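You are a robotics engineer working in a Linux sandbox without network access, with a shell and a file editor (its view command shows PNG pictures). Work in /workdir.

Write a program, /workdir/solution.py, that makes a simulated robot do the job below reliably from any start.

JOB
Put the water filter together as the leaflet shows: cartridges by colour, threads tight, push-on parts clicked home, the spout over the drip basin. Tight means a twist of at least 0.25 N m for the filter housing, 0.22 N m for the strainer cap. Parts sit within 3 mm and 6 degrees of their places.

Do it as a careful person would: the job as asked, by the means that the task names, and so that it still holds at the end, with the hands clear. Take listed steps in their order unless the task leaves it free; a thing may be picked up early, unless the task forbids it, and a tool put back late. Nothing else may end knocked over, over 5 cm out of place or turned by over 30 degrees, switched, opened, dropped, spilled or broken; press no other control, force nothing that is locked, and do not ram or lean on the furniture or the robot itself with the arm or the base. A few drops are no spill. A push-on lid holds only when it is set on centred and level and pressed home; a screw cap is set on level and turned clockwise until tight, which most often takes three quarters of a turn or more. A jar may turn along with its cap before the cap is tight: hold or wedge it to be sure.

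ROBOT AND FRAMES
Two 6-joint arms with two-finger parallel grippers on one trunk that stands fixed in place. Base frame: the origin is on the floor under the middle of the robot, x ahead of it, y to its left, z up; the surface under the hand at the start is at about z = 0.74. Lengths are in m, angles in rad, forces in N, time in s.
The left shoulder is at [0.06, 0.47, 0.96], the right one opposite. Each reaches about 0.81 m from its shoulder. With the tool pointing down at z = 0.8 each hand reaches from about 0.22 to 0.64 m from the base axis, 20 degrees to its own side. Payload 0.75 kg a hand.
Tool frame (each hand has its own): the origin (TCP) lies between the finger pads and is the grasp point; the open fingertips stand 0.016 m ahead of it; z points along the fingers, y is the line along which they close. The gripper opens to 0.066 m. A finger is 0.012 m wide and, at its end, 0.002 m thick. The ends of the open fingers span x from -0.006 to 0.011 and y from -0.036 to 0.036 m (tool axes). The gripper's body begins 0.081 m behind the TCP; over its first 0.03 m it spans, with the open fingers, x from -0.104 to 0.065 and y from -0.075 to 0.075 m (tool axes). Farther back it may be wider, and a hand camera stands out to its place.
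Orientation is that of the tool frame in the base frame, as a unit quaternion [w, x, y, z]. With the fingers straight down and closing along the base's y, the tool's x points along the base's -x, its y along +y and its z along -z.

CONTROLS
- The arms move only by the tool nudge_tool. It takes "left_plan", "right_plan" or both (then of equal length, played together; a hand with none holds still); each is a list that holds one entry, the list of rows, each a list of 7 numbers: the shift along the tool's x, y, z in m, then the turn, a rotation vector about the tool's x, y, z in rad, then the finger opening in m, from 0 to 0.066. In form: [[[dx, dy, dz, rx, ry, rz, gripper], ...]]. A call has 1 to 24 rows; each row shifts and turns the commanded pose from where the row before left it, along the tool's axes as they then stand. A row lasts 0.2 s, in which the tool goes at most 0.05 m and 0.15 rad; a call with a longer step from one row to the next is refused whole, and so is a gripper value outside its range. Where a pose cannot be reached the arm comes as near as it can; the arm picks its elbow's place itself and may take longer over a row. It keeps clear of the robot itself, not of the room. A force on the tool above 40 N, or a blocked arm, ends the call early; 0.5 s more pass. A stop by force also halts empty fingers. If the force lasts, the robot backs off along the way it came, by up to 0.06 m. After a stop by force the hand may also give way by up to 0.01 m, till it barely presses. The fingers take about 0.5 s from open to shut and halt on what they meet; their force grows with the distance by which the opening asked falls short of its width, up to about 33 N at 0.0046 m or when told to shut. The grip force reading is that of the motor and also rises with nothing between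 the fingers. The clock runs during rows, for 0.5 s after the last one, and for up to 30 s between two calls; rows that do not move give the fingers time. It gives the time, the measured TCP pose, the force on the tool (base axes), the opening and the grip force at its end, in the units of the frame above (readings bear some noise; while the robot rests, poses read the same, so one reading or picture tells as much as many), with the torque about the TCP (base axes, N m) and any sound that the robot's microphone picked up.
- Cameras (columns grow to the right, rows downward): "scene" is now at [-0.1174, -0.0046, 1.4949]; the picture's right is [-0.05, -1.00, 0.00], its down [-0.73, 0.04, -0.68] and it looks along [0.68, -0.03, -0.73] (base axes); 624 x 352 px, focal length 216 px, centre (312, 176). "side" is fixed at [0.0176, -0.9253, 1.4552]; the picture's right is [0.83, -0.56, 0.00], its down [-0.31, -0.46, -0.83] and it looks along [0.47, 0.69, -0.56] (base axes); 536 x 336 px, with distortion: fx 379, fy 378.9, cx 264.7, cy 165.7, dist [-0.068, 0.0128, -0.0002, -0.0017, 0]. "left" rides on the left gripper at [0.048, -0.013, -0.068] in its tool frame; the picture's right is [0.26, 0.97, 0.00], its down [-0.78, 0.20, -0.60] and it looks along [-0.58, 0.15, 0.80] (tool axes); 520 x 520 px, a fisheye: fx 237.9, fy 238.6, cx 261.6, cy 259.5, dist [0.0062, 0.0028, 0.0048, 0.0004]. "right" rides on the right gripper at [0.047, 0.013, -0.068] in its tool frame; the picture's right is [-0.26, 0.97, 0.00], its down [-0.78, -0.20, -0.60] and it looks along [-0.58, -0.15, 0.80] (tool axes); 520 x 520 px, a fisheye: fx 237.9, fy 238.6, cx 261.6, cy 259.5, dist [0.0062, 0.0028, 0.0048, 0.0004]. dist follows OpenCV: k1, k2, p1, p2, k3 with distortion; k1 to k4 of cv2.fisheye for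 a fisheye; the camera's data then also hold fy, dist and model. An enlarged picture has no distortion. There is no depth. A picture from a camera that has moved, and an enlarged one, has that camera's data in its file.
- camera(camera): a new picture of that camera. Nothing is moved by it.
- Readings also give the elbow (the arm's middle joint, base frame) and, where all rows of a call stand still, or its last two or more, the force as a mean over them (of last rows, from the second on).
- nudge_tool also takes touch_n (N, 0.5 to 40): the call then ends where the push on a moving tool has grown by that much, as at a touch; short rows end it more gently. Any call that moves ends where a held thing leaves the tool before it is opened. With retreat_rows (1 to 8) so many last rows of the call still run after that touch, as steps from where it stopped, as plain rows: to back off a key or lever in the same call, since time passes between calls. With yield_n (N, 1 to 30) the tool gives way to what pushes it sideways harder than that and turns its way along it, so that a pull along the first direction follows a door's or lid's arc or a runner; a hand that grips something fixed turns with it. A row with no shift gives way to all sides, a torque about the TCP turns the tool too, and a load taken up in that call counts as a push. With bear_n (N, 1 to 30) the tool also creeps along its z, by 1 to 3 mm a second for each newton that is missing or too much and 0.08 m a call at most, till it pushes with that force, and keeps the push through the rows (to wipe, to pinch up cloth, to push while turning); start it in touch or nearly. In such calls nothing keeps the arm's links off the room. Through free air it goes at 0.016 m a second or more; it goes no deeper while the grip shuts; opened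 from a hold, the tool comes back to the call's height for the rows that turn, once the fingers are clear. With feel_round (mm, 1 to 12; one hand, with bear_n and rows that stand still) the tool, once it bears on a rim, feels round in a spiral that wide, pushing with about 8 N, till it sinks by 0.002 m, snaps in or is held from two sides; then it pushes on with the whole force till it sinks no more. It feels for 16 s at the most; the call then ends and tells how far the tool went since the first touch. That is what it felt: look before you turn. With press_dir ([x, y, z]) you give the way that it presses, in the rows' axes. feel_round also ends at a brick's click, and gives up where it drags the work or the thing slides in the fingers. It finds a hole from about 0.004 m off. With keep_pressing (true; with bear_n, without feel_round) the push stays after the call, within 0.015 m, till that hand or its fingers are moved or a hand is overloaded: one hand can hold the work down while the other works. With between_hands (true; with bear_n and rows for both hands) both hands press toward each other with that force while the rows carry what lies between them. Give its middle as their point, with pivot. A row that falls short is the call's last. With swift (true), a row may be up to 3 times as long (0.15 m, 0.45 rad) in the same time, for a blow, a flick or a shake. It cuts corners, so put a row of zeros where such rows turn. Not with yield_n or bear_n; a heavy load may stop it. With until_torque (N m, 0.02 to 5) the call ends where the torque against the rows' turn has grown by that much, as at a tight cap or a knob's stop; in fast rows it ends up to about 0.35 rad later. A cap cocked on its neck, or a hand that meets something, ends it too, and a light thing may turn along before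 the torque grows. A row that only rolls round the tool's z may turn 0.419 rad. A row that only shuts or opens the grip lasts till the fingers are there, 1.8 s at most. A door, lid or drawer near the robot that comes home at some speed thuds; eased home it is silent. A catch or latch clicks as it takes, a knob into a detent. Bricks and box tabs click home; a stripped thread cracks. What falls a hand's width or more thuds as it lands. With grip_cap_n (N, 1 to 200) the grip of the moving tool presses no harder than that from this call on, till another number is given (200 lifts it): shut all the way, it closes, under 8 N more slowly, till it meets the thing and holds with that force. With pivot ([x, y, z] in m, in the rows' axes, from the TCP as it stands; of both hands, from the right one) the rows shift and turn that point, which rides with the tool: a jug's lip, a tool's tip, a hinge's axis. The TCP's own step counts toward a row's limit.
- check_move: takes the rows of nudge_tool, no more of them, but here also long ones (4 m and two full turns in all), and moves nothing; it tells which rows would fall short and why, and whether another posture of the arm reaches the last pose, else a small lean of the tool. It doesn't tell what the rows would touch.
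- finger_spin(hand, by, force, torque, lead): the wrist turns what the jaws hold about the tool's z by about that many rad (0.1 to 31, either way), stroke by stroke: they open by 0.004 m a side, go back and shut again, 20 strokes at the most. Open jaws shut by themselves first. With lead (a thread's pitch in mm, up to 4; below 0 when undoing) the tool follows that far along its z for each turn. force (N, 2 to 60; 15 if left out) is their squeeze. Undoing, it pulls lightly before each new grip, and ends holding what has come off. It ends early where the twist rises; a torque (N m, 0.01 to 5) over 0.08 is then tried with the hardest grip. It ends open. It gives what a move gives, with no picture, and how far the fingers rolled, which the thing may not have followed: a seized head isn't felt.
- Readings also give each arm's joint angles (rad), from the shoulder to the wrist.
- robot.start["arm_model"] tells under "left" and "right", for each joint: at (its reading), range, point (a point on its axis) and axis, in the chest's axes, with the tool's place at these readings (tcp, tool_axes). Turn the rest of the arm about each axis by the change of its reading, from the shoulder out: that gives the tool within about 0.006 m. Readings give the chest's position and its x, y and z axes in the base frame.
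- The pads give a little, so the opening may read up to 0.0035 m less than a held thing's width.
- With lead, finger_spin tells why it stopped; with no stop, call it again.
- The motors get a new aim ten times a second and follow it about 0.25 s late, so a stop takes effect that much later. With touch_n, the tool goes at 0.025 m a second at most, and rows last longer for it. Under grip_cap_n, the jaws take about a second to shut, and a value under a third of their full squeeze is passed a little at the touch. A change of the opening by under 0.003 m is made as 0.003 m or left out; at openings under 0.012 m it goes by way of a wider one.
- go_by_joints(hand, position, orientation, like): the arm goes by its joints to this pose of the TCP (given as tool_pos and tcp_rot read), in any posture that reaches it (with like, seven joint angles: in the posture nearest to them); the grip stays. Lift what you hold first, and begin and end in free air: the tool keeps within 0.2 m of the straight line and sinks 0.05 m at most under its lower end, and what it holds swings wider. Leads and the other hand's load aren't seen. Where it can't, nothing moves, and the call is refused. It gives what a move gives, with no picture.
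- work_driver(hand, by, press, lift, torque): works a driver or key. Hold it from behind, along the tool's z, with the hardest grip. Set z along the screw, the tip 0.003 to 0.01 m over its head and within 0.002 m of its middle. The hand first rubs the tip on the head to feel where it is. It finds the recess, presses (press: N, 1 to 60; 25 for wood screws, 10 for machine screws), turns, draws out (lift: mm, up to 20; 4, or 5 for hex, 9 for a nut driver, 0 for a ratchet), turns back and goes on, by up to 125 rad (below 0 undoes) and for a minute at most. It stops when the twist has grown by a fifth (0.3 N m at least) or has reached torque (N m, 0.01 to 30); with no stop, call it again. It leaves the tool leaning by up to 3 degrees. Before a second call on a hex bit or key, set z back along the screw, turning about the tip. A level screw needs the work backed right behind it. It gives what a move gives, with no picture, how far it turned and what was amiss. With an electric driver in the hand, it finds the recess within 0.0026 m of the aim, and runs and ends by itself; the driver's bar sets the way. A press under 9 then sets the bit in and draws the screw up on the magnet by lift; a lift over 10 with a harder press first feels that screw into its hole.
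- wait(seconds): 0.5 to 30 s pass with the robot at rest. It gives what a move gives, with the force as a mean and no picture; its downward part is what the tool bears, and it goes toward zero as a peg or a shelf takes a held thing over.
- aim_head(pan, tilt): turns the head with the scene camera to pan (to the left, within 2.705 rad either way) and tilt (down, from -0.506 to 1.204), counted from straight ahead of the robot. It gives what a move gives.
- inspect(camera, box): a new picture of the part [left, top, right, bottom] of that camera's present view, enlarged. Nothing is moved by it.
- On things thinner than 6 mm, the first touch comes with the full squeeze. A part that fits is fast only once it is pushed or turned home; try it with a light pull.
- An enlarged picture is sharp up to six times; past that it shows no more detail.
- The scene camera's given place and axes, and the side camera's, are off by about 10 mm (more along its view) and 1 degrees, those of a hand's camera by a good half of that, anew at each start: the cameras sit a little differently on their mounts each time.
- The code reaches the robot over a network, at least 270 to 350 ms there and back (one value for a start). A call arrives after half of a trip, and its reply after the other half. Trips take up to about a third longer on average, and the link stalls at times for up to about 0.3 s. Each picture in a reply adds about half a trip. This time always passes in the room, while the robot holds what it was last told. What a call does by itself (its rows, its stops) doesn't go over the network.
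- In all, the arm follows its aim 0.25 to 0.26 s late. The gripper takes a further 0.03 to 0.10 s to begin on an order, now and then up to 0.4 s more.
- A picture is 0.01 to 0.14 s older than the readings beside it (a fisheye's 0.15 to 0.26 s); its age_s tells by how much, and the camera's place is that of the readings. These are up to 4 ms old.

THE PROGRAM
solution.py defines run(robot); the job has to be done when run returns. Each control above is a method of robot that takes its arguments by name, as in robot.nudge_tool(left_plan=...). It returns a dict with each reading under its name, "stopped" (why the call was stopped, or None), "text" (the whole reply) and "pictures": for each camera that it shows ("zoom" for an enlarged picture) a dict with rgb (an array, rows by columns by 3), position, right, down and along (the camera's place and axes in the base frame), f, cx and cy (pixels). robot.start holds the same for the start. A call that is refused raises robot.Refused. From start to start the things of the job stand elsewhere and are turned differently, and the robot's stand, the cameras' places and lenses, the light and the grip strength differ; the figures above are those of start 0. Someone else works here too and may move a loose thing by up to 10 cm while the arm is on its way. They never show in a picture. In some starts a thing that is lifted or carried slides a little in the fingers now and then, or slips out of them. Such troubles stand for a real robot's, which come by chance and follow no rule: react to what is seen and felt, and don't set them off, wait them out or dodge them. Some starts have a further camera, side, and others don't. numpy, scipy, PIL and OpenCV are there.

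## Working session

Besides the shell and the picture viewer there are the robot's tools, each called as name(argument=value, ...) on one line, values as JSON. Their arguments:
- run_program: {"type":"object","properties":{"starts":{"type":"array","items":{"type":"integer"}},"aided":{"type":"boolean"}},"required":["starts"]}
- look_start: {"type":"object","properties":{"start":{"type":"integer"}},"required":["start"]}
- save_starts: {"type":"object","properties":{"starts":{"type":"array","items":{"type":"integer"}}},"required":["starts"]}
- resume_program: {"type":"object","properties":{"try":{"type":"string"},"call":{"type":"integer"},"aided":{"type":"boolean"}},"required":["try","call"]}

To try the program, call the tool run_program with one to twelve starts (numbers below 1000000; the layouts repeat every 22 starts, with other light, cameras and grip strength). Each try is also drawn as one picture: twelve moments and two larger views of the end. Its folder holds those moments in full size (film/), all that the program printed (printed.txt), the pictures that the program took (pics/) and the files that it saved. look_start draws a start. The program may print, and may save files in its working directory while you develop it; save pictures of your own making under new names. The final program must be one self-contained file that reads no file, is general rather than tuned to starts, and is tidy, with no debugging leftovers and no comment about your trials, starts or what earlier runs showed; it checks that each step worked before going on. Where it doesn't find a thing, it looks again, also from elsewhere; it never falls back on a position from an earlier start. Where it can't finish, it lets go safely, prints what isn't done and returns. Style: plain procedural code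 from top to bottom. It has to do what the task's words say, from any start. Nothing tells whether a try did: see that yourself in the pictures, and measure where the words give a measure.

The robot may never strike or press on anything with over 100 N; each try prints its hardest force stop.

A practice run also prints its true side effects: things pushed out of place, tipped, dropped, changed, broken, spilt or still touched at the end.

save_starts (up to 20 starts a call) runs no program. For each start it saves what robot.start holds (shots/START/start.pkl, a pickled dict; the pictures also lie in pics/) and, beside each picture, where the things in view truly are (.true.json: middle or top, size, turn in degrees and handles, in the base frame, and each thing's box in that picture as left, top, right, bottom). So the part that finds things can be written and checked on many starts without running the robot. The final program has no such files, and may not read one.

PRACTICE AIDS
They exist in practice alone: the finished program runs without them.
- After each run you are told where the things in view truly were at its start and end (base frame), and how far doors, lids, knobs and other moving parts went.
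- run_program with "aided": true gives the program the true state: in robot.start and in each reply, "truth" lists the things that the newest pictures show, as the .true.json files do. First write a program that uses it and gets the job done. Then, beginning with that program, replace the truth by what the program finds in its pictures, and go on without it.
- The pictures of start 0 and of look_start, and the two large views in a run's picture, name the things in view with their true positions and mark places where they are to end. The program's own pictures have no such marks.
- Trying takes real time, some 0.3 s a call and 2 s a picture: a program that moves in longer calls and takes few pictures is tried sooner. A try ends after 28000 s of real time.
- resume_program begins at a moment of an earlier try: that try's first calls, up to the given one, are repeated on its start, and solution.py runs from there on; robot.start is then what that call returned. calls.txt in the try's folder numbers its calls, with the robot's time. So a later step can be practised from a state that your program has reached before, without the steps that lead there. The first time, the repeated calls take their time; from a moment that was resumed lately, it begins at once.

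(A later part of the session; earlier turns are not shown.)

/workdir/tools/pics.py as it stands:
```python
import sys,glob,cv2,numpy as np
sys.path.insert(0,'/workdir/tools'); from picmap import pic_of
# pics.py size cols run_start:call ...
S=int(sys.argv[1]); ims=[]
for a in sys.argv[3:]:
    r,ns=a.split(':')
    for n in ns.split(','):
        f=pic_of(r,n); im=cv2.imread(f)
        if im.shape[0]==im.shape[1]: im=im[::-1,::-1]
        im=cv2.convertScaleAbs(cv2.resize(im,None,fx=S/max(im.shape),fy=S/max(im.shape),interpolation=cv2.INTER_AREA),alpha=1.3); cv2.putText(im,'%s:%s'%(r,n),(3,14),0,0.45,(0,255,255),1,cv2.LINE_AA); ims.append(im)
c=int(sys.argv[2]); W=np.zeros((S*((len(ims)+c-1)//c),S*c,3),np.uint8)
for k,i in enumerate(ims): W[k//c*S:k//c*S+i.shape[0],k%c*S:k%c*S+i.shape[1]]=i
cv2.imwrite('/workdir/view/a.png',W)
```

```bash
cd /workdir && python3 tools/pics.py 520 3 035_start235:79,80,90,91,98,99,105,107,109 2>&1 | tail -3; cat src/h_survey.py
```

```text
    calls=[int(l.split()[0]) for l in open(d+'/calls.txt') if l.split()[-1] in('camera','inspect')]
                                      ~~~~^^^^^^^^^^^^^^^^
FileNotFoundError: [Errno 2] No such file or directory: '/workdir/runs/035_startstart235/calls.txt'
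# ---------------------------------------------------------------- getting to know the room and the arms

BASE_MIDDLE = np.array([-0.035, -0.04, 0])


def scene_view(picture):
    view = make_view(picture)
    view["T"] = ROOM["scene_error"] @ view["T"]
    return view


def scene_closely(robot, point, focal=900):
    """An enlarged picture from the head's camera round a point."""
    lens = ROOM["scene_lens"]
    size = np.array(lens["usable"].shape[::-1])
    half = size * lens["f"][0] / focal / 2
    middle = np.clip(project(lens, point), half, size - half)
    return scene_view(robot.inspect(camera="scene", box=np.append(middle - half, middle + half).tolist())["pictures"]["zoom"])


def find_base(robot):
    """Finds the base and, since it stands level on the table, sets the head's camera right by it."""
    robot.aim_head(pan=0, tilt=0.87)
    ROOM["scene_error"] = np.eye(4)
    lens = ROOM["scene_lens"] = classify(balanced(scene_view(robot.camera(camera="scene")["pictures"]["scene"])))
    ways = [pose(PLATE_TOP * UP, rot_z(yaw * DEG)) for yaw in range(-20, 21, 5)]
    for _, T in search(lens, BASE, ways, grid_of(np.arange(0.33, 0.79, 0.008), np.arange(-0.31, 0.31, 0.008)))[:6]:
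        view = scene_closely(robot, apply(T, BASE_MIDDLE), 1000)
        motion, share, _, _ = fit([view], moved(T, BASE), TABLE, apply(T, BASE_MIDDLE), free_motions(0.012, 0.025), 32, 4)
        if share > 0.5:
            seen, eye = motion @ T, view["T"][:3, 3]
            ray = turn_onto(seen[:3, 2], UP) @ (seen[:3, 3] - eye)
            ROOM["base"] = pose(eye + ray * (PLATE_TOP - eye[2]) / ray[2], levelled(seen)[:3, :3])
            ROOM["home"], ROOM["scene_error"] = ROOM["base"], ROOM["base"] @ inv(seen)
            lens["T"] = ROOM["scene_error"] @ lens["T"]
            return True
    return False


def hide_dark(view):
    """Leaves the broad dark patches of a picture, which are the robot's own, out of use."""
    dark = cv2.morphologyEx(np.uint8(view["image"].max(2) < 55), cv2.MORPH_OPEN, np.ones((19, 19), np.uint8))
    return dict(view, usable=view["usable"] * (1 - cv2.dilate(dark, np.ones((13, 13), np.uint8))))


def learn_mount(hand, views):
    """Finds how the camera sits on the hand from where it shows the fingertips."""
    arm = ARMS[hand]
    merged = dict(views[0], T=arm["told_mount"], image=np.mean([view["image"] for view in views], 0))
    backdrop = [box(3, 3, 0.3, 0.4, "white")]
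    guesses = [pose(0.005 * merged["T"][:3, :3] @ shift) for shift in itertools.product((-2, -1, 0, 1, 2), (-2, -1, 0, 1, 2), (-1, 1))]
    fits = [(fit([merged], moved(T, fingertips(arm["gap"])), backdrop, np.zeros(3), 0.006 * np.eye(6)[:3], 20), T) for T in guesses]
    (motion, share, _, _), T = max(fits, key=lambda result: result[0][1])
    arm["mount"] = inv(motion @ T) @ arm["told_mount"]
    return share


def sight_base(hand, view, doubt):
    """Finds the base in a picture from a hand and keeps the camera's place by it, to learn the arm's faults from."""
    arm = ARMS[hand]
    camera = true_pose(hand, view["angles"]) @ mount(hand)
    view = dict(view, T=camera)
    others = TABLE + moved(true_pose(hand, view["angles"]), fingers(arm["gap"]))
    freedom = free_motions(0.002 + 0.2 * doubt, doubt)
    ticks = [0] if doubt < 0.03 else [-0.06, 0, 0.06]
    guesses = [turned_about(camera[:3, 3], turn(camera[:3, :3] @ [a, b, 0])) for a in ticks for b in ticks]
    fits = [(fit([view], moved(T @ ROOM["base"], BASE), others, camera[:3, 3], freedom, 24, 4), T) for T in guesses]
    (motion, share, count, information), T = max(fits, key=lambda result: result[0][1] * result[0][2] ** 0.5)
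    if share < 0.55 or count < 120:
        return False
    spread = freedom.T @ np.linalg.inv(information + 0.01 * np.eye(6)) @ freedom * 4 + free_motions(0.001, 0.0035) ** 2
    arm["sightings"].append((view["angles"], inv(motion @ T) @ camera, np.linalg.inv(np.linalg.cholesky(spread))))
    learn_faults(hand)
    return True


def learn_arm(robot, hand):
    """Looks at the base from several postures, to learn how the hand and its camera really stand."""
    middle, views = apply(ROOM["base"], BASE_MIDDLE), []
    for swing, lean, roll in ((0, 5, 0), (-35, 20, 0), (-25, 42, 20), (0, 38, 0), (25, 42, -20), (35, 20, 0), (0, 15, 45), (0, 15, -45)):
        azimuth = heading(middle - shoulder(hand)) + swing * DEG
        place = middle + rot_z(azimuth) @ [-0.075 - 0.0008 * lean, 0, 0.18]
        angles = within_reach(hand, pose(place, leaning(azimuth, lean * DEG) @ rot_z(roll * DEG)))
        follow(robot, hand, joint_line(hand, ARMS[hand]["angles"], angles), rest=2)
        views.append(look(robot, hand))
    if learn_mount(hand, views) < 0.4:
        return False
    for _ in range(2):
        views = [view for view in views if not sight_base(hand, hide_dark(view), 0.05 if len(ARMS[hand]["sightings"]) < 2 else 0.015)]
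    return len(ARMS[hand]["sightings"]) >= 4


# ---------------------------------------------------------------- finding the parts

PLAIN, CONVINCING = 0.75, 0.45
SEARCH_ORDER = [*FIXTURES, "ring", "spout", "sediment", "membrane", "housing", "carbon", "basin", "grid", "knob", "cap", "elbow", "gauze"]


def mosaic(tiles):
    """One view made of enlarged pictures from one camera."""
    centre = np.max([tile["c"] for tile in tiles], 0)
    size = np.max([centre - tile["c"] + tile["usable"].shape[::-1] for tile in tiles], 0).astype(int)
    whole = dict(tiles[0], c=centre, image=np.zeros((size[1], size[0], 3), np.float32), usable=np.zeros(size[::-1], np.uint8))
    for tile in map(balanced, tiles):
        shift = np.column_stack([np.eye(2), centre - tile["c"]])
        inside = cv2.warpAffine(tile["usable"], shift, size, flags=cv2.INTER_NEAREST) > 0
        whole["image"][inside], whole["usable"][inside] = cv2.warpAffine(tile["image"], shift, size)[inside], 1
    return whole


def view_table(robot):
    """The whole table, enlarged, as the head's camera sees it with both arms out of the way."""
    for hand in ARMS:
        park(robot, hand)
    lens = ROOM["scene_lens"]
    size = np.array(lens["usable"].shape[::-1]) * lens["f"][0] / 950
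    corners = project(lens, [(0.22, 0, TABLE_TOP), (0.56, -0.06, TABLE_TOP), (0.88, 0, TABLE_TOP + 0.1)])
    middle = np.array([corners[1, 0], corners[::2, 1].mean()])
    middles = [middle + 0.98 * size * [column, row] for column in (-1, 0, 1) for row in (-0.5, 0.5)]
    return classify(mosaic([scene_view(robot.inspect(camera="scene", box=[*(m - size / 2), *(m + size / 2)])["pictures"]["zoom"])
                            for m in middles]))


def worth_a_look(part, places, within):
    """Which places lie within a distance of where a part last was, and have not twice turned out to be empty."""
    last = pose() if part["last"] is None else part["last"]
    distances = [np.linalg.norm(places[..., :2] - T[:2, 3], axis=-1) for T in (last, *part["missed"])]
    return (distances[0] < within) & (sum(distance < 0.015 for distance in distances[1:]) < 2)


def places_to_search(view, part, others, within):
    """The free places on the table, the base's plate or a stand at which a view shows something that may be the part."""
    step = dict(ring=0.0025, leaflet=0.01).get(part["kind"], 0.004)
    places = grid_of(np.arange(0.18, 0.9, step), np.arange(-0.72, 0.66, step) + ROOM["home"][1, 3])
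    places = places[worth_a_look(part, places, within)]
    stands = [shape_of(stand)[0] for stand in map(stand_of, STAND) if stand is not None and part["kind"] not in FIXTURES]
    for slab in moved(ROOM["base"], BASE[:1]) + stands:
        top = slab["T"][2, 3] + slab["half"][2]
        places[distance_to([slab], places + (top - 0.001) * UP) < 0, 2] = top - TABLE_TOP
    points = places + (TABLE_TOP + 0.012) * UP
    shown = in_view(view, points) if len(points) else []
    if part["kind"] == "ring" or not any(shown):
        return places[shown]
    busy = cv2.dilate(np.uint8(view["fits"][..., CLASSES.index("table")] < 0.3), np.ones((9, 9), np.uint8))
    shown &= sample(busy, project(view, points)[:, None], cv2.INTER_NEAREST)[:, 0] > 0
    return places[shown][distance_to(others, points[shown]) > 0.005]


def likely_poses(part, within):
    """Where to look for a part first: where it last was, on its stand and, if it was lost near its seat, on that."""
    kind, last, stand = part["kind"], part["last"], stand_of(part["kind"])
    likely = [] if stand is None else [stand["T"] @ T for T in ON_STAND[kind]]
    if last is not None:
        likely.append(last)
        if "seat" in part and np.linalg.norm((seat_of(part) - last)[:2, 3]) < 0.06:
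            likely += [pose(seat_of(part)[:3, 3] + share * part["sink"] * UP, levelled(last)[:3, :3]) for share in (0, 0.5, 1)]
    taken = [other["T"][:3, 3] for other in ROOM["parts"] if other["kind"] == kind and other["T"] is not None and other is not part]
    return [T for T in likely if worth_a_look(part, T[:3, 3], within) and not any(np.linalg.norm(T[:3, 3] - p) < 0.03 for p in taken)]


def find_part(view, part, others, within=2.0):
    """Looks for a part in a view: where it is likely to be, then all round. Returns how convincing that is, and the pose."""
    kind, last, tilt = part["kind"], part["last"], 0.01 if part["level"] else 0.1
    solids = SHAPES[kind]
    if kind == "board":
        rings = ON_STAND["ring"] if last is None else [inv(last) @ whereabouts(ring) for ring in ROOM["parts"] if rests_on(part, ring)]
        solids = solids + [solid for T in rings for solid in moved(T, SHAPES["ring"])]
    found = [(0.0, None)] + [verify(view, solids, T, others, tilt) for T in likely_poses(part, within)]
    near = np.arange(-0.024, 0.025, 0.003)
    if last is not None and not part["missed"] and max(score for score, _ in found) < PLAIN:
        found.append(spot(view, solids, [shifted(last, -last[:3, 3] * [1, 1, 0])], grid_of(*last[:2, 3, None] + near), others, tilt))
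    for lying in (True, False) if kind in ("housing", "elbow") else (False, True):
        if max(score for score, _ in found) < (CONVINCING if kind == "spout" else PLAIN):
            found.append(spot(view, solids, ways_to_rest(kind, lying), places_to_search(view, part, others, within), others, tilt))
    return max(found, key=lambda option: option[0])


def find_parts(view, parts, hidden=()):
    """Looks for these parts, the plainest first, and once more for those that the others may have been hiding."""
    for needed in (PLAIN, CONVINCING):
        for part in sorted(parts, key=lambda part: SEARCH_ORDER.index(part["kind"])):
            if part["T"] is None:
                score, T = find_part(view, part, TABLE + surroundings() + list(hidden))
                if score > (CONVINCING if part["kind"] in (*FIXTURES, "spout") else needed):
                    part.update(T=T, last=T)


def shift_base(T):
    """Notes that the base, with all that is on it, has slid to about T."""
    level = pose([*T[:2, 3], PLATE_TOP], rot_z(heading(T[:3, 0])))
    for part in ROOM["parts"]:
        if part["on"]:
            part["T"] = level @ inv(ROOM["base"]) @ part["T"]
    ROOM["base"] = level


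def seek_base(view, others, within):
    """Looks for the base, with what is on it, round where it was. Returns its pose, None if the view doesn't show it."""
    load = [solid for part in ROOM["parts"] if part["on"] for solid in moved(inv(ROOM["base"]), shape_of(part))]
    ticks = np.arange(-within, within, 0.005)
    ways = [pose(PLATE_TOP * UP, rot_z(yaw * DEG) @ ROOM["base"][:3, :3]) for yaw in range(-15, 16, 3)]
    score, T = spot(view, BASE + load, ways, grid_of(*ROOM["base"][:2, 3, None] + ticks), others)
    return T if score > CONVINCING else None


def survey(robot):
    """Looks over the table for all loose things. One that is hidden now is taken to be where it was."""
    view = view_table(robot)
    base = seek_base(view, TABLE, 0.13)
    if base is not None and np.linalg.norm((base - ROOM["base"])[:3, 3]) > 0.004:
        shift_base(base)
    loose = [part for part in ROOM["parts"] if not part["on"]]
    before = [part["T"] for part in loose]
    for part, T in zip(loose, before):
        if T is not None and verify(view, SHAPES[part["kind"]], T, TABLE + surroundings(part))[0] < CONVINCING:
            part.update(T=None, last=T, level=part["kind"] in FIXTURES)
    find_parts(view, loose)
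    for part, T in zip(loose, before):
        if part["T"] is None and T is not None:
            part.update(T=T, level=True)


def find_again(robot, part):
    """Looks for a part that is not where it was: with the head's camera, then with the hands' from over the table."""
    survey(robot)
    spots = [(x, y) for x in (0.42, 0.62) for y in (-0.45, -0.15, 0.15, 0.42)] + [(0.76, y) for y in (-0.4, -0.1, 0.15, 0.4)]
    last = ROOM["base"] if part["last"] is None else part["last"]
    for x, y in sorted(spots, key=lambda at: np.linalg.norm(last[:2, 3] - at)):
        if part["T"] is not None:
            break
        hand = "left" if y > 0 else "right"
        azimuth = heading([x, y, 0] - shoulder(hand))
        ARMS[hand]["opening"] = WIDE_OPEN
        travel(robot, hand, within_reach(hand, pose([x, y, 1.02] - 0.13 * rot_z(azimuth)[:, 0], leaning(azimuth, 0))))
        view = classify(balanced(look(robot, hand)))
        find_parts(view, [part], moved(view["tool"], fingers(WIDE_OPEN)))
    return part["T"] is not None
```

View /workdir/view/a.png

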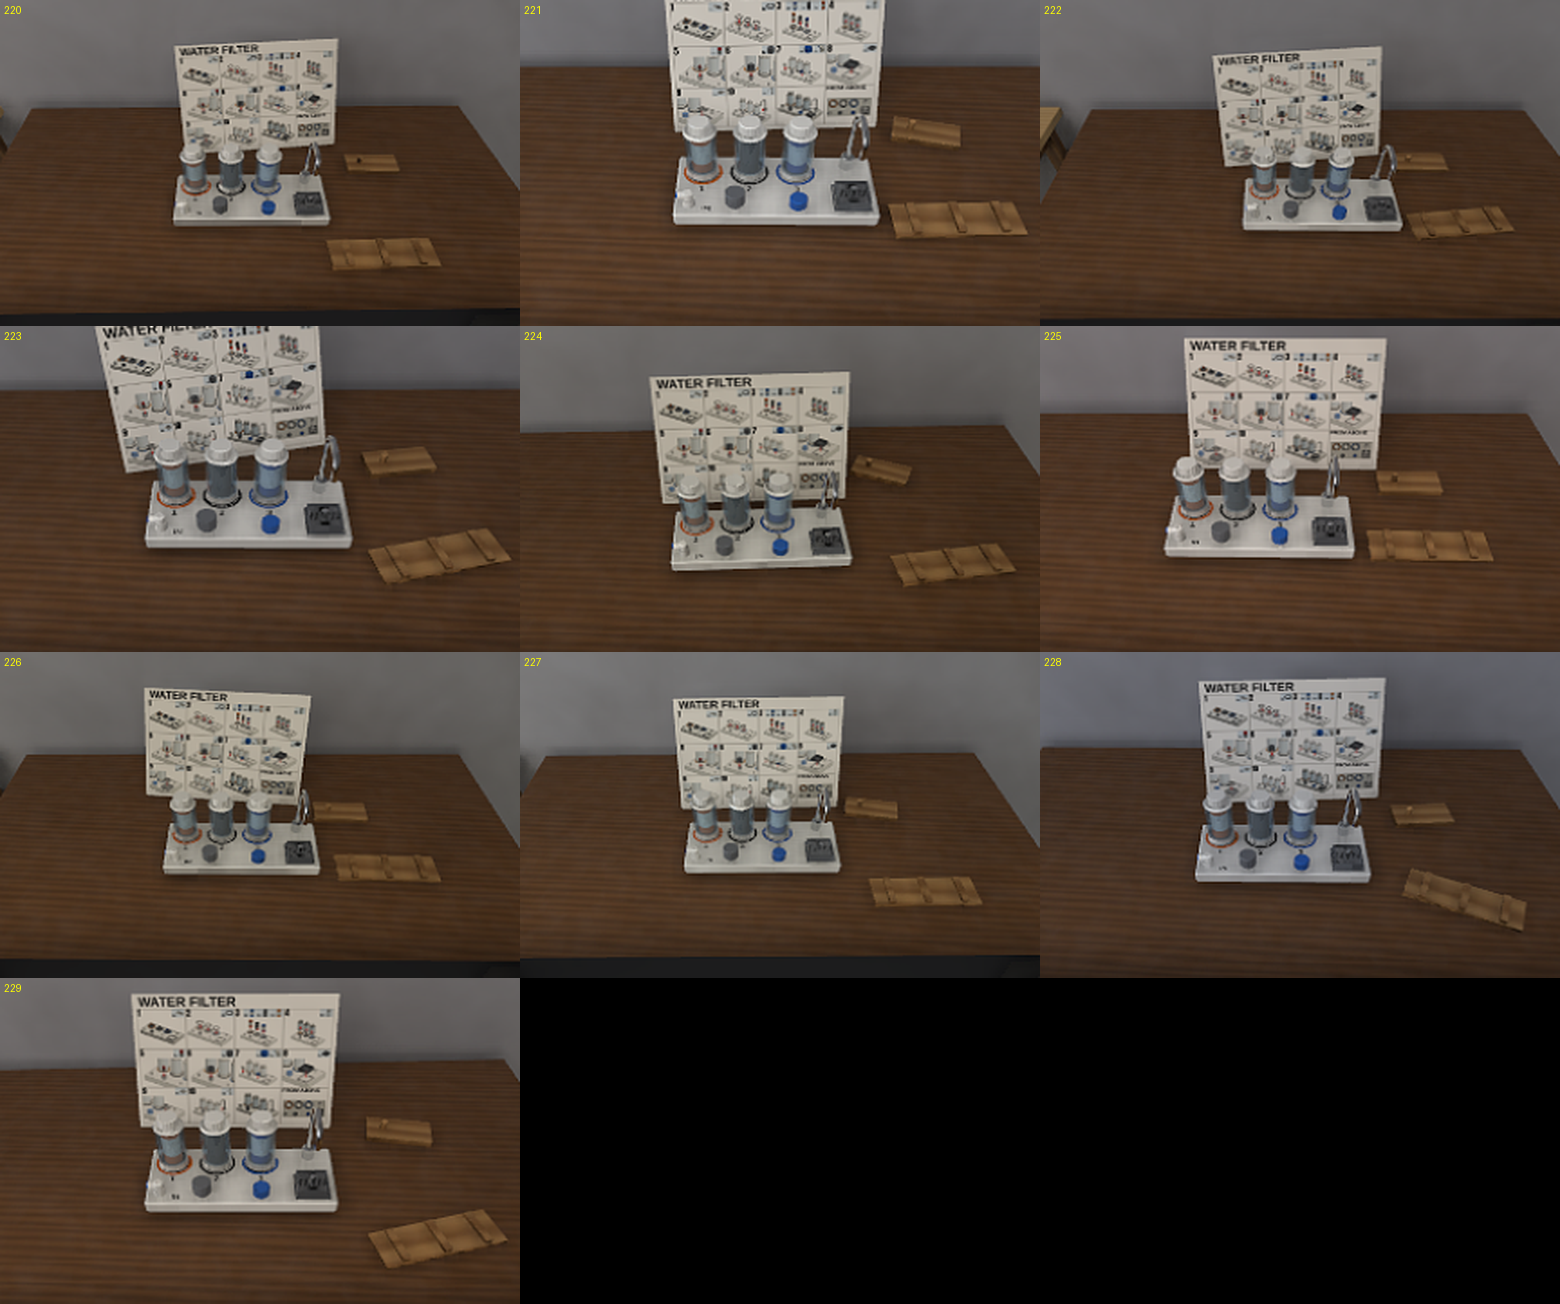

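```bash
cd /workdir && python3 tools/pics.py 520 3 035_235:79,80,90,91,99,100,105,107,109 2>&1 | tail -3
```

```text
(no output)
```

View /workdir/view/a.png

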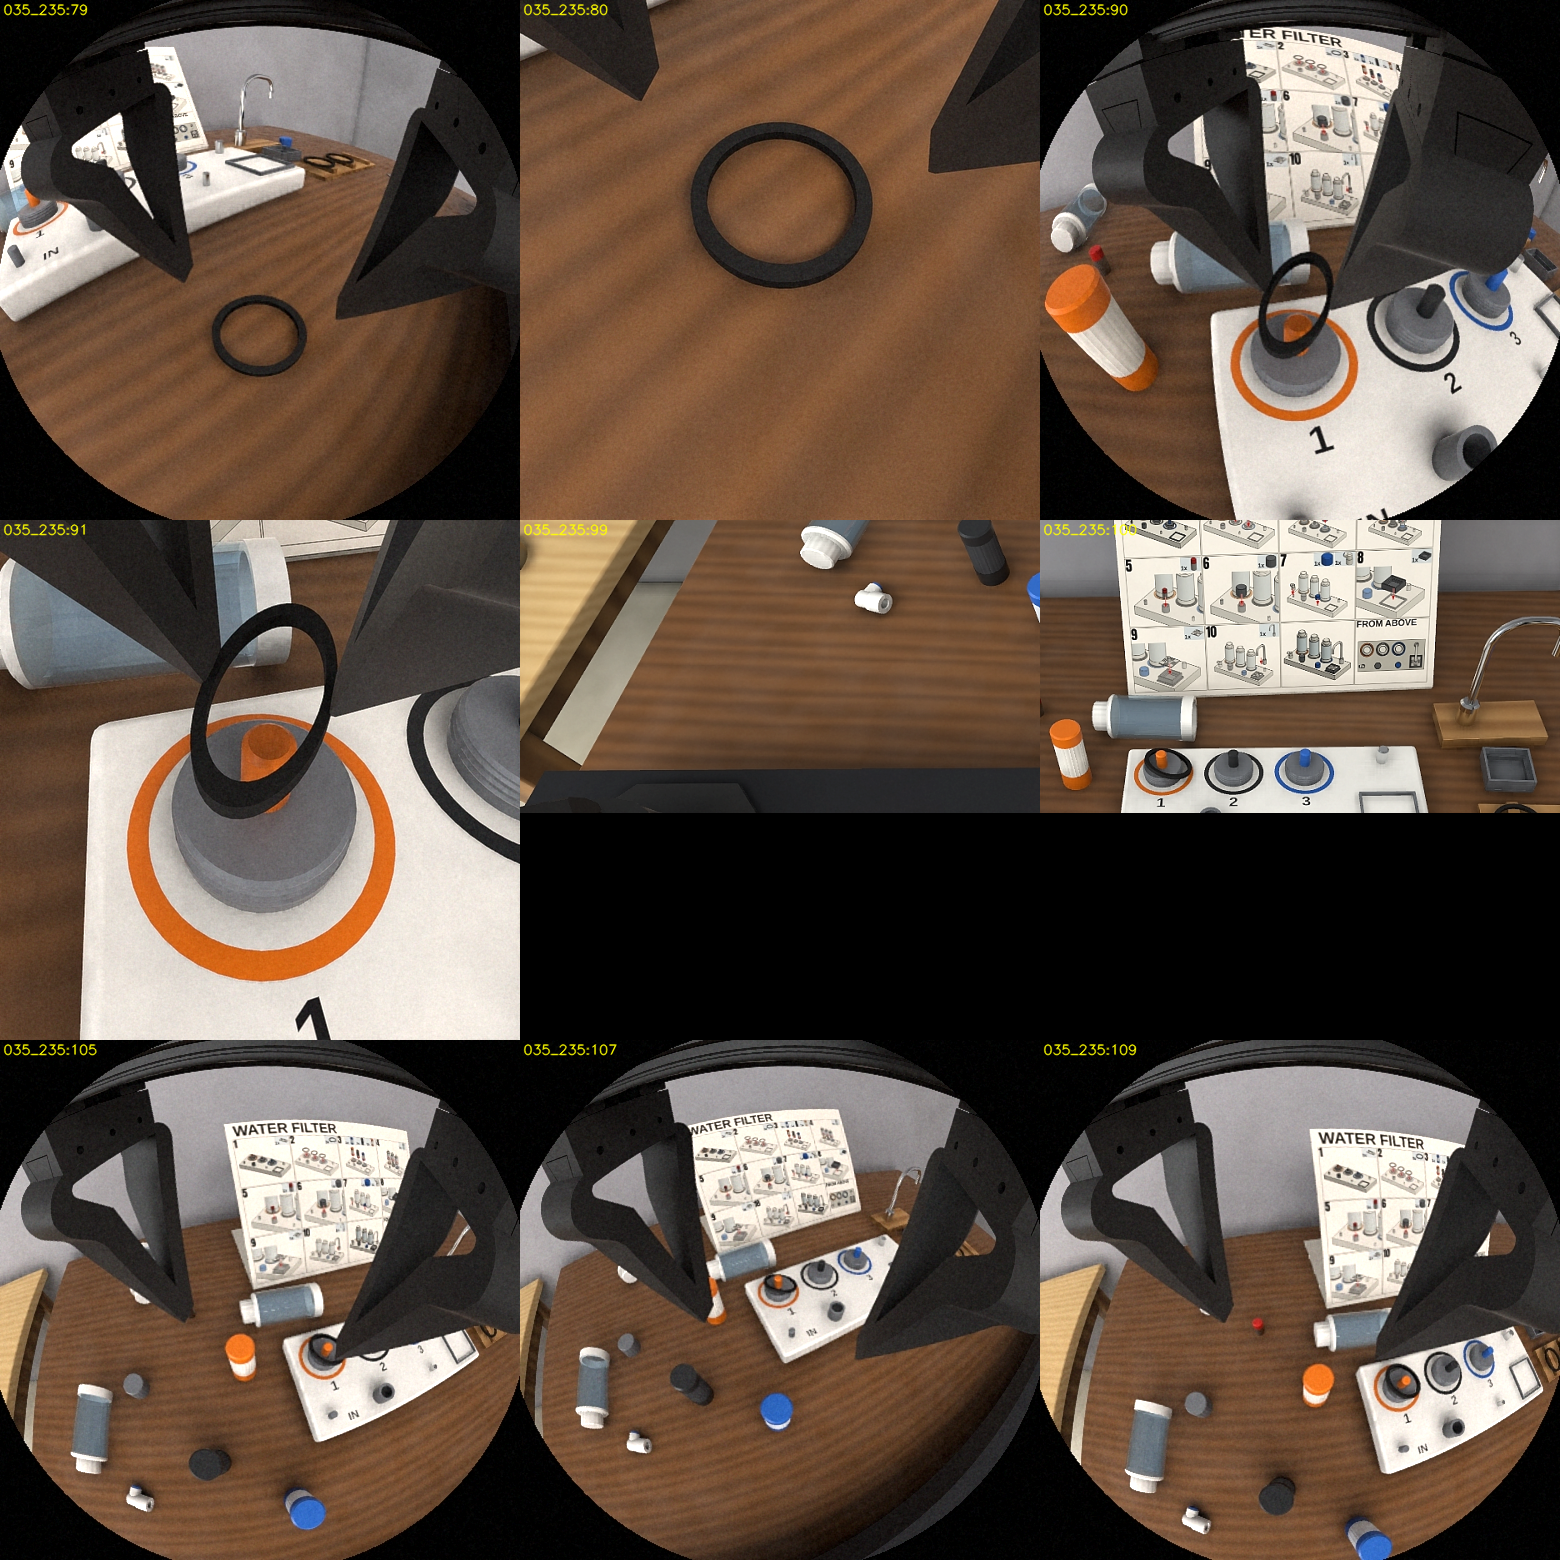

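```bash
cd /workdir && cat src/c_things.py src/f_find.py
```

```text
# ---------------------------------------------------------------- the things of the job

COLOURS = dict(unknown=(np.nan,) * 3, chrome=(np.nan,) * 3, table=(76, 52, 34), wood=(128, 92, 50), white=(168, 164, 159),
               grey=(74, 74, 76), black=(27, 26, 24), orange=(162, 78, 23), blue=(31, 67, 127), red=(125, 27, 22),
               gauze=(45, 32, 24), clear=(76, 86, 90), carbon=(39, 38, 38), slotted=(82, 82, 84), finger=(26, 25, 25),
               steel=(112, 112, 116), sunk=(60, 60, 62))
MIRRORS = ("chrome", "gauze")

TABLE_TOP = 0.74
PLATE_TOP = 0.774
TABLE = [box(0.4, 0.85, 0.70, TABLE_TOP - 0.002, "table", (0.6, 0))]
TRUNK = [box(0.1, 0.7, 0.5, 0.89, "unknown", (0.08, 0))]

# The base's own frame lies on its plate under the middle neck, x away from the robot and y to the left.
NECKS = [(0, 0.085), (0, 0), (0, -0.085)]
INLET, WELL, STEM, OUTLET, FRAME = (-0.086, 0.105), (-0.086, 0.025), (-0.086, -0.085), (0.0179, -0.18), (-0.0695, -0.18)
BASE = [box(0.0781, 0.1766, TABLE_TOP - PLATE_TOP, 0, "white", (-0.0353, -0.0463)),
        cyl(0.0046, 0, 0.0156, "grey", INLET), cyl(0.0124, 0, 0.0216, "grey", WELL, 0.0088),
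        cyl(0.004, 0, 0.013, "chrome", STEM), cyl(0.004, 0.013, 0.014, "steel", STEM, top=0.003),
        cyl(0.0068, 0, 0.0188, "chrome", OUTLET), cyl(0.0068, 0.0188, 0.02, "steel", OUTLET, top=0.0056),
        box(0.0331, 0.0331, 0, 0.004, "grey", FRAME, 0.03)]
for neck, colour in zip(NECKS, ("orange", "black", "blue")):
    BASE += [cyl(0.0358, 0, 0.0002, colour, neck, 0.0305), cyl(0.0232, 0, 0.014, "grey", neck), cyl(0.0059, 0.014, 0.0338, colour, neck)]
BASE = [dict(solid, shaded=True) for solid in BASE]

PORT = pose([0, 0, 0.009], rot_y(np.pi / 2))
SHAPES = dict(
    ring=[cyl(0.029, -0.002, 0.002, "black", hole=0.0243)],
    housing=[cyl(0.029, -0.065, -0.051, "white", hole=0.0241), cyl(0.0278, -0.051, 0.04, "clear", hole=0.0241),
             *capped(0.0285, 0.04, 0.045, 0.002, "white"), *capped(0.0188, 0.045, 0.065, 0.0013, "white")],
    gauze=[*capped(0.008, 0.006, 0.0165, 0.0008, "red"), cyl(0.0079, -0.0165, 0.006, "gauze")],
    cap=capped(0.0176, -0.0142, 0.0142, 0.0018, "grey"),
    knob=capped(0.0161, -0.0112, 0.0114, 0.003, "blue"),
    elbow=[cyl(0.011, -0.018, 0, "white", hole=0.005), *capped(0.0095, 0, 0.018, 0.002, "white"),
           cyl(0.008, 0, 0.0176, "white", frame=PORT), cyl(0.0064, 0.0176, 0.0206, "blue", frame=PORT)],
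    basin=[box(0.029, 0.029, -0.01, 0.01, "grey", hole=0.0261), box(0.028, 0.028, -0.01, 0.001, "grey", hole=0.022),
           box(0.028, 0.028, -0.01, -0.007, "sunk")],
    grid=[box(0.025, 0.025, -0.0105, -0.0075, "slotted"), *capped(0.006, -0.0075, 0.0105, 0.0015, "chrome")]
    + [box(0.001, 0.009, -0.0075, -0.0074, "black", (x, 0), frame=pose(R=rot_z(k * np.pi / 2)))
       for k in range(4) for x in (0.012, 0.017, 0.022)])
BEND = np.linspace(0, np.pi / 2, 4)
NECK_LINE = np.array([(0, 0, z) for z in (0.0316, 0.054, 0.076, 0.098)]
                     + [(0.035 - 0.035 * np.cos(a), 0, 0.121 + 0.035 * np.sin(a)) for a in BEND]
                     + [(0.0635 + 0.022 * np.sin(a), 0, 0.134 + 0.022 * np.cos(a)) for a in BEND] + [(0.0855, 0, 0.1137)])
SHAPES["spout"] = [cyl(0.0126, 0, 0.0291, "chrome", hole=0.006), cyl(0.0126, 0.0291, 0.0316, "steel", top=0.0101)]
for start, end in zip(NECK_LINE, NECK_LINE[1:]):
    SHAPES["spout"].append(cyl(0.0049, 0, np.linalg.norm(end - start), "chrome", frame=pose(start, rot_y(heading((end - start)[[2, 0]])))))
for name, ends, middle in (("sediment", "orange", "white"), ("carbon", "black", "carbon"), ("membrane", "blue", "white")):
    SHAPES[name] = [cyl(0.018, -0.044, -0.022, ends), cyl(0.0176, -0.022, 0.0286, middle), *capped(0.018, 0.0286, 0.044, 0.0018, ends)]

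# The leaflet, the stands that the rings and the spout come on, and where those parts rest on their stands.
FIXTURES = ("leaflet", "board", "block")
SHAPES["leaflet"] = [box(0.003, 0.213, 0, 0.305, "white", frame=pose(R=rot_y(0.55)))]
SHAPES["board"] = [box(0.0416, 0.117, 0, 0.005, "wood")] + [box(0.035, 0.006, 0.005, 0.017, "wood", (0, y)) for y in (-0.078, 0, 0.078)]
SHAPES["block"] = [box(0.069, 0.036, 0, 0.0146, "wood")]
RIB_ENDS = [box(0.004, 0.007, 0.005, 0.03, "wood", (x, y)) for x in (-0.032, 0.032) for y in (-0.078, 0, 0.078)]
STAND = dict(ring="board", spout="block")
ON_STAND = dict(ring=[pose([0, y, 0.019]) for y in (0.078, 0, -0.078)],
                spout=[pose(R=rot_z(yaw)) @ pose([-0.0333, 0, 0.0152], rot_y(0.046)) for yaw in (0, np.pi)])

# The leaflet's order: each part with its place on the base, the height and the turn with which it comes to rest there,
# and how far it sinks from where it first meets its seat.
ORDER = ([("ring", neck, 0.002, 0, 0.015) for neck in NECKS]
         + [(kind, neck, 0.059, 0, 0.0195) for kind, neck in zip(("sediment", "carbon", "membrane"), NECKS)]
         + [("housing", NECKS[k], 0.078, 0, 0.002) for k in (1, 0, 2)]
         + [("gauze", WELL, 0.0165, 0, 0.0217), ("cap", WELL, 0.029, 0, 0.007), ("knob", STEM, 0.012, 0, 0.013),
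            ("elbow", INLET, 0.019, 90, 0.015), ("basin", FRAME, 0.01, 0, 0.004), ("grid", FRAME, 0.0215, 0, 0.009),
            ("spout", OUTLET, 0.001, 180, 0.019)])
CLICKED = ("knob", "elbow", "spout")

# The threads: their pitch, how far the part sinks till it is tight, and the twist to turn it to, well over the least that counts.
THREADS = dict(housing=(0.003, 0.009, 0.36), cap=(0.002, 0.006, 0.32))

# Rings and housings pass over a peg or a cartridge on their way down, so they are brought in higher than the rest.
HEADROOM = dict(ring=0.045, housing=0.102)

# ---------------------------------------------------------------- the hand

FINGER_X, FINGER_END, WIDE_OPEN = 0.0033, 0.016, 0.066
DOWNWARD = np.diag([-1.0, 1.0, -1.0])
MOVING, MOUNTING, TURNING = range(3)


def fingertips(gap):
    return [box(0.0096, 0.0002, 0, 0.028, "finger", flare=(0.318, 0),
                frame=pose([FINGER_X, side * gap / 2, FINGER_END], rot_x(np.pi + side * 0.08))) for side in (1, -1)]


def fingers(gap):
    """What the fingers hide from the hand's camera."""
    return fingertips(gap) + [box(0.022, 0.0105, 0.018, 0.09, "unknown", flare=(0.32, 0.24),
                                  frame=pose([FINGER_X, side * gap / 2, FINGER_END], rot_x(np.pi + side * 0.27)))
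                              for side in (1, -1)]


def hand_balls(gap):
    """Balls (x, y, z, radius) that stand for the hand in the tool's frame: the fingers first, then the rest."""
    finger = [(0.0145, 0.004, 0.0015), (0.009, 0.005, 0.0025), (0.002, 0.006, 0.0037), (-0.007, 0.007, 0.0052),
              (-0.018, 0.009, 0.007), (-0.031, 0.011, 0.01), (-0.046, 0.012, 0.014), (-0.064, 0.012, 0.015)]
    balls = [(FINGER_X + a * x, b * (gap / 2 + r), z, r) for z, x, r in finger for a in (-1, 1) for b in (-1, 1)]
    balls += [(x, y, -0.09, 0.016) for x in (-0.01, 0.01) for y in (-0.062, -0.03, 0, 0.03, 0.062)]
    balls += [(0.053, y, -0.081, 0.013) for y in (-0.013, 0.013)] + [(-0.08, y, -0.117, 0.026) for y in (-0.01, 0.01)]
    balls += [(-0.045, 0, -0.11, 0.025), (0, 0, -0.125, 0.04), (0, 0, -0.165, 0.036), (0, 0, -0.2, 0.04)]
    return np.array(balls)


def grip_lines(kind):
    """Where a part can be gripped: middle, closing direction, width, how far along the fingers, and what that grip is good for."""
    x, y, z = np.eye(3)
    if kind == "ring":
        return [(0 * z, y, 0.058, 0.0135, MOUNTING)] + [(side * 0.0267 * y, y, 0.004, 0.0135, MOVING) for side in (1, -1)]
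    if kind == "housing":
        return ([(0.0565 * z, y, 0.038, 0.008, MOUNTING), (0.0595 * z, y, 0.038, 0.011, TURNING)]
                + [(h * z, y, 0.055, 0.003, MOVING) for h in (0.022, 0, -0.035)])
    if kind == "gauze":
        return [(0.011 * z, y, 0.016, 0.0115, MOUNTING)]
    if kind == "cap":
        return [(0.004 * z, y, 0.035, 0.007, MOUNTING), (0.004 * z, y, 0.035, 0.007, TURNING)]
    if kind == "knob":
        return [(0.003 * z, y, 0.032, 0.009, MOUNTING)]
    if kind == "basin":
        return [(0.003 * z, y, 0.058, 0.011, MOUNTING)]
    if kind == "grid":
        return [(0.004 * z, rot_z(a * DEG) @ y, 0.012, 0.011, MOUNTING) for a in range(0, 90, 15)]
    if kind == "elbow":
        return ([(0.008 * z, y, 0.019, 0.011, MOUNTING), (0.009 * z + 0.0055 * x, x, 0.030, 0.011, MOVING),
                 (0 * z, z, 0.035, 0.011, MOVING), (0.009 * z + 0.0055 * x, x, 0.030, 0.009, TURNING)]
                + [(0.009 * z, rot_z(a * DEG) @ y, 0.019, 0.009, TURNING) for a in (-20, 0, 20)])
    if kind == "spout":
        return ([(0.054 * z, rot_z(a * DEG) @ y, 0.01, 0.005, MOUNTING) for a in range(0, 180, 10)]
                + [(0.05 * x + 0.155 * z, rot_x(a * DEG) @ y, 0.01, 0.004, TURNING) for a in range(-30, 31, 15)]
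                + [(0.1 * z, x, 0.01, 0.008, MOVING), (0.05 * x + 0.156 * z, z, 0.01, 0.008, MOVING)])
    return [(0.031 * z, y, 0.036, 0.003, MOUNTING), (0.01 * z, y, 0.035, 0.003, MOUNTING), (-0.025 * z, y, 0.036, 0.006, MOVING),
            (0.036 * z, y, 0.036, 0.011, MOVING)]


def spins(kind):
    """The turns about its own axis that leave a part looking the same."""
    return np.arange(0, 360, dict(basin=90, grid=90, elbow=360, spout=360, board=180, block=180).get(kind, 10)) * DEG


def spun_like(kind, T, like):
    """Of the poses in which a thing looks the same as at T, the one that is turned most like another."""
    return min(T @ pose(R=rot_z(spins(kind))), key=lambda spun: np.linalg.norm(difference(spun, like)[3:]))


@functools.cache
def surface_points(kind):
    """Points spread over a part's surface."""
    points = outline(SHAPES[kind], np.array([1.0, 0.3, 0.2]))[0]
    return points[np.unique(np.rint(points / 0.011), axis=0, return_index=True)[1]]


def on_table(kind, R):
    """The pose of a part that rests on the table, turned by R, over the origin."""
    return pose((TABLE_TOP - apply(pose(R=R), outline(SHAPES[kind], UP)[0])[:, 2].min()) * UP, R)


@functools.cache
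def ways_to_rest(kind, lying):
    """The poses in which a thing can stand or lie on the table."""
    if kind == "leaflet":
        return [on_table(kind, rot_z(yaw * DEG)) for yaw in range(-30, 31, 5) if not lying]
    if not lying:
        tilts = [] if kind == "spout" else [np.eye(3)]
    elif kind in ("elbow", "spout"):
        tilts = [rot_x(side * (96 if kind == "elbow" else 93) * DEG) for side in (1, -1)]
    else:
        tilts = [] if kind in ("ring", "basin", "grid", *FIXTURES) else [rot_y(90 * DEG)]
    yaws = np.arange(0, 360 if lying else 360 // len(spins(kind)), dict(spout=7.5, board=6, block=10).get(kind, 15)) * DEG
    return [on_table(kind, rot_z(yaw) @ R) for R in tilts for yaw in yaws]
# ---------------------------------------------------------------- finding things by their colours

CLASSES = [name for name in COLOURS if name != "unknown"]


def colour_space(rgb):
    logs = np.log(np.float32(rgb) + 6)
    return np.stack([logs.mean(-1), logs[..., 0] - logs[..., 1], logs[..., 1] - logs[..., 2]], -1)


def over_table(view, pixels):
    """Which of some pixels look towards the work table rather than at the room round it."""
    flat = (pixels - view["c"]) / view["f"]
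    off_axis = np.linalg.norm(flat, axis=1) + 1e-9
    rays = np.column_stack([flat, off_axis / (off_axis if view["fisheye"] is None else np.tan(off_axis))]) @ view["T"][:3, :3].T
    places = view["T"][:2, 3] + rays[:, :2] * (TABLE_TOP - view["T"][2, 3]) / np.minimum(rays[:, 2:], -1e-3)
    return (abs(places - (0.57, -0.05)) < (0.38, 0.66)).all(1)


def balanced(view):
    """A view with its exposure and colour cast set right by the table, or by the white plate where no table shows."""
    shown = np.argwhere(view["usable"])[::7]
    near = over_table(view, shown[:, ::-1])
    pixels = view["image"][tuple(shown[near | (near.mean() < 0.05)].T)]
    tones = colour_space(pixels)
    brown = pixels[(abs(tones[:, 1] - 0.33) < 0.2) & (abs(tones[:, 2] - 0.33) < 0.2)]
    if len(brown) > 0.08 * len(pixels):
        gain = COLOURS["table"] / np.median(brown, 0)
    else:
        gain = COLOURS["white"] / np.percentile(pixels, 80, 0)
    return dict(view, image=np.float32(view["image"] * gain))


def classify(view):
    """Adds to a balanced view how well each pixel fits each class of colour. It goes strip by strip, to spare memory."""
    usual = colour_space([COLOURS[name] for name in CLASSES])
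    leeway = np.float32([0.08 + 0.0014 * np.ptp(COLOURS[name]) + 100 / np.max(COLOURS[name]) ** 2 for name in CLASSES])
    view["fits"] = np.zeros((*view["usable"].shape, len(CLASSES)), np.float16)
    for top in range(0, len(view["fits"]), 16):
        light, red, green = np.moveaxis(colour_space(view["image"][top:top + 16, :, None]) - usual, -1, 0)
        fits = np.nan_to_num(np.exp(-0.5 * np.maximum(light / 0.25, -light / 0.4) ** 2 - 0.5 * (red ** 2 + green ** 2) / leeway ** 2))
        fits /= fits.max(-1, keepdims=True) + 0.01
        fits[..., CLASSES.index("chrome")] = 1 - fits[..., CLASSES.index("table")]
        view["fits"][top:top + 16] = fits
    return view


def classes_of(solids):
    return np.array([CLASSES.index(s["colour"]) if s["colour"] in CLASSES else -1 for s in solids] + [-1])


def template(solids, eye, size=26):
    """Points on the visible faces of solids and just beside them: place, class, sign and weight."""
    centre = np.mean([s["T"][:3, 3] for s in solids], 0)
    R = turn_onto(UP, unit(centre - eye))
    corners = (outline(solids, eye)[0] - eye) @ R
    corners = np.clip(corners[:, :2] / np.maximum(corners[:, 2:], 1e-4), -1.5, 1.5)
    low, high = corners.min(0), corners.max(0)
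    pitch = max(np.sqrt(np.prod(high - low)), 0.1 * (high - low).max(), 1e-3) / size
    grid = np.stack(np.meshgrid(*[np.arange(a - 2 * pitch, b + 2.5 * pitch, pitch) for a, b in zip(low, high)], [1.0]), -1)[:, :, 0]
    rays = unit(grid.reshape(-1, 3)) @ R.T
    depth, index, _ = cast(solids, eye, rays)
    away, (rows, columns) = distance_transform_edt((index < 0).reshape(grid.shape[:2]), return_indices=True)
    away, nearest = away.ravel(), (rows * grid.shape[1] + columns).ravel()
    kinds = classes_of(solids)[index[nearest]]
    keep = (kinds >= 0) & ((away == 0) | (abs(away - 2) < 0.5))
    kinds, inside = kinds[keep], away[keep] == 0
    weight = np.where(inside, np.bincount(kinds, inside)[kinds].clip(1) ** -0.5, 1.0)
    weight = np.where(inside, 0.65 * weight / (weight[inside].sum() + 1e-9), 0.35 / max((~inside).sum(), 1))
    return eye + rays[keep] * depth[nearest][keep, None], kinds, inside, weight


def class_fits(view, points, kinds):
    """How well a view fits these classes at these points, and whether it shows the points."""
    pixels = np.rint(project(view, points)).astype(int)
    columns, rows = pixels[..., 0].clip(0, view["usable"].shape[1] - 1), pixels[..., 1].clip(0, view["usable"].shape[0] - 1)
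    return np.float32(view["fits"][rows, columns, kinds]), view["usable"][rows, columns] > 0


def agreement(view, pattern, shifts):
    """How well a template fits a view, from 0 to 1, at each of some shifts."""
    points, kinds, inside, weight = pattern
    fits, shown = class_fits(view, points + shifts[:, None], kinds)
    return np.where(shown, np.where(inside, fits, 1 - fits), np.where(inside, 0.4, 0.8)) @ weight / weight.sum()


def colour_match(view, solids, others):
    """How well the colours of solids fit a view where others leave them in sight, and how much of them only they explain."""
    eye = view["T"][:3, 3]
    points, kinds, inside, weight = template(solids, eye)
    if not inside.any():
        return 0.0, 0.0
    depth, index, _ = cast(others, eye, unit(points - eye))
    fits, shown = class_fits(view, points, kinds)
    shown &= depth > np.linalg.norm(points - eye, axis=1) - 0.012
    behind = classes_of(others)[index]
    explained = class_fits(view, points, behind)[0] * (behind >= 0)
    match = np.average(np.where(inside, fits, np.maximum(1 - fits, explained)), weights=weight * shown * (inside | (behind >= 0)) + 1e-9)
    return match, np.average(fits * shown * (1 - explained), weights=weight * inside)


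def grid_of(xs, ys):
    return np.stack(np.meshgrid(xs, ys, [0.0]), -1).reshape(-1, 3)


def search(view, solids, ways, places, cell_size=0.16):
    """Tries solids in each of some poses at each of some places; gives the best fits, as score and pose, the best first."""
    found = []
    cells = np.floor(places[:, :2] / cell_size) @ [1, 100]
    for cell in np.unique(cells):
        middle = places[cells == cell].mean(0)
        shifts = places[cells == cell] - middle
        for T in ways:
            pattern = template(moved(shifted(T, middle), solids), view["T"][:3, 3])
            if not pattern[2].any():
                continue
            few = np.searchsorted(np.cumsum(pattern[3]), (np.arange(24) + 0.5) / 24 * pattern[3].sum())
            likely = shifts[np.argsort(-agreement(view, [column[few] for column in pattern[:3]] + [np.ones(24)], shifts))[:20]]
            scores = agreement(view, pattern, likely)
            found.append((scores.max(), shifted(T, middle + likely[scores.argmax()])))
    return sorted(found, key=lambda option: -option[0])


def verify(view, solids, T, others, tilt=0.01, expected=True):
    """Lays solids that are about at T on a view's edges. Returns how convincing that is, from 0 to about 1, and their pose.

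    Chrome has faint edges and takes on the colours round it, so where it is expected its outline is enough.
    """
    chrome = solids[0]["colour"] == "chrome"
    tilt, size = max(tilt, 0.03 * chrome), max(bulk(solid) for solid in solids)
    reach = int(np.clip((0.008 + 0.1 * size) * view["f"][0] / np.linalg.norm((T - view["T"])[:3, 3]), 6, 32))
    freedom = np.diag([0.004, 0.004, 0.0012 + 0.03 * tilt, tilt, tilt, 0.12])
    motion, share, count, _ = fit([view], moved(T, solids), others, T[:3, 3], freedom, reach)
    match, telling = colour_match(view, moved(motion @ T, solids), others)
    edges = min((share / 0.52) ** 2 if chrome else share / 0.75, 1.1) * min(count / 12, 1)
    colours = np.clip(2 * match - (0.5 if chrome else 0.8), 0, 1.1) * min(telling / 0.3, 1)
    return edges * max(colours, 0.7 * (chrome and expected)), motion @ T


def unexplained(view, known):
    """A view with those pixels left out of use that show known solids."""
    usable = view["usable"].copy()
    for solid, kind in zip(known, classes_of(known)):
        points = outline([solid], view["T"][:3, 3])[0]
        points = points[in_view(view, points)]
        if len(points) > 8 and solid["colour"] not in ("table", "wood"):
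            hull = cv2.convexHull(np.int32(project(view, points)))
            x, y, width, height = cv2.boundingRect(hull)
            window = np.s_[y:y + height, x:x + width]
            covered = cv2.fillConvexPoly(np.zeros_like(usable[window]), hull - [x, y], 1) > 0
            usable[window][covered & ((kind < 0) | (view["fits"][window][..., kind] > 0.3))] = 0
    return dict(view, usable=usable)


def spot(view, solids, ways, places, others, tilt=0.01):
    """Where solids most convincingly are, of some poses at some places: how convincing it is, and their pose."""
    found, tried = [(0.0, None)], []
    for score, T in search(unexplained(view, others), solids, ways, places):
        if len(tried) == 8 or score < 0.55:
            break
        if sum(np.linalg.norm((T - other)[:3, 3]) < 0.025 for other in tried) < 4:
            tried.append(T)
            found.append(verify(view, solids, T, others, tilt, False))
    return max(found, key=lambda option: option[0])
```

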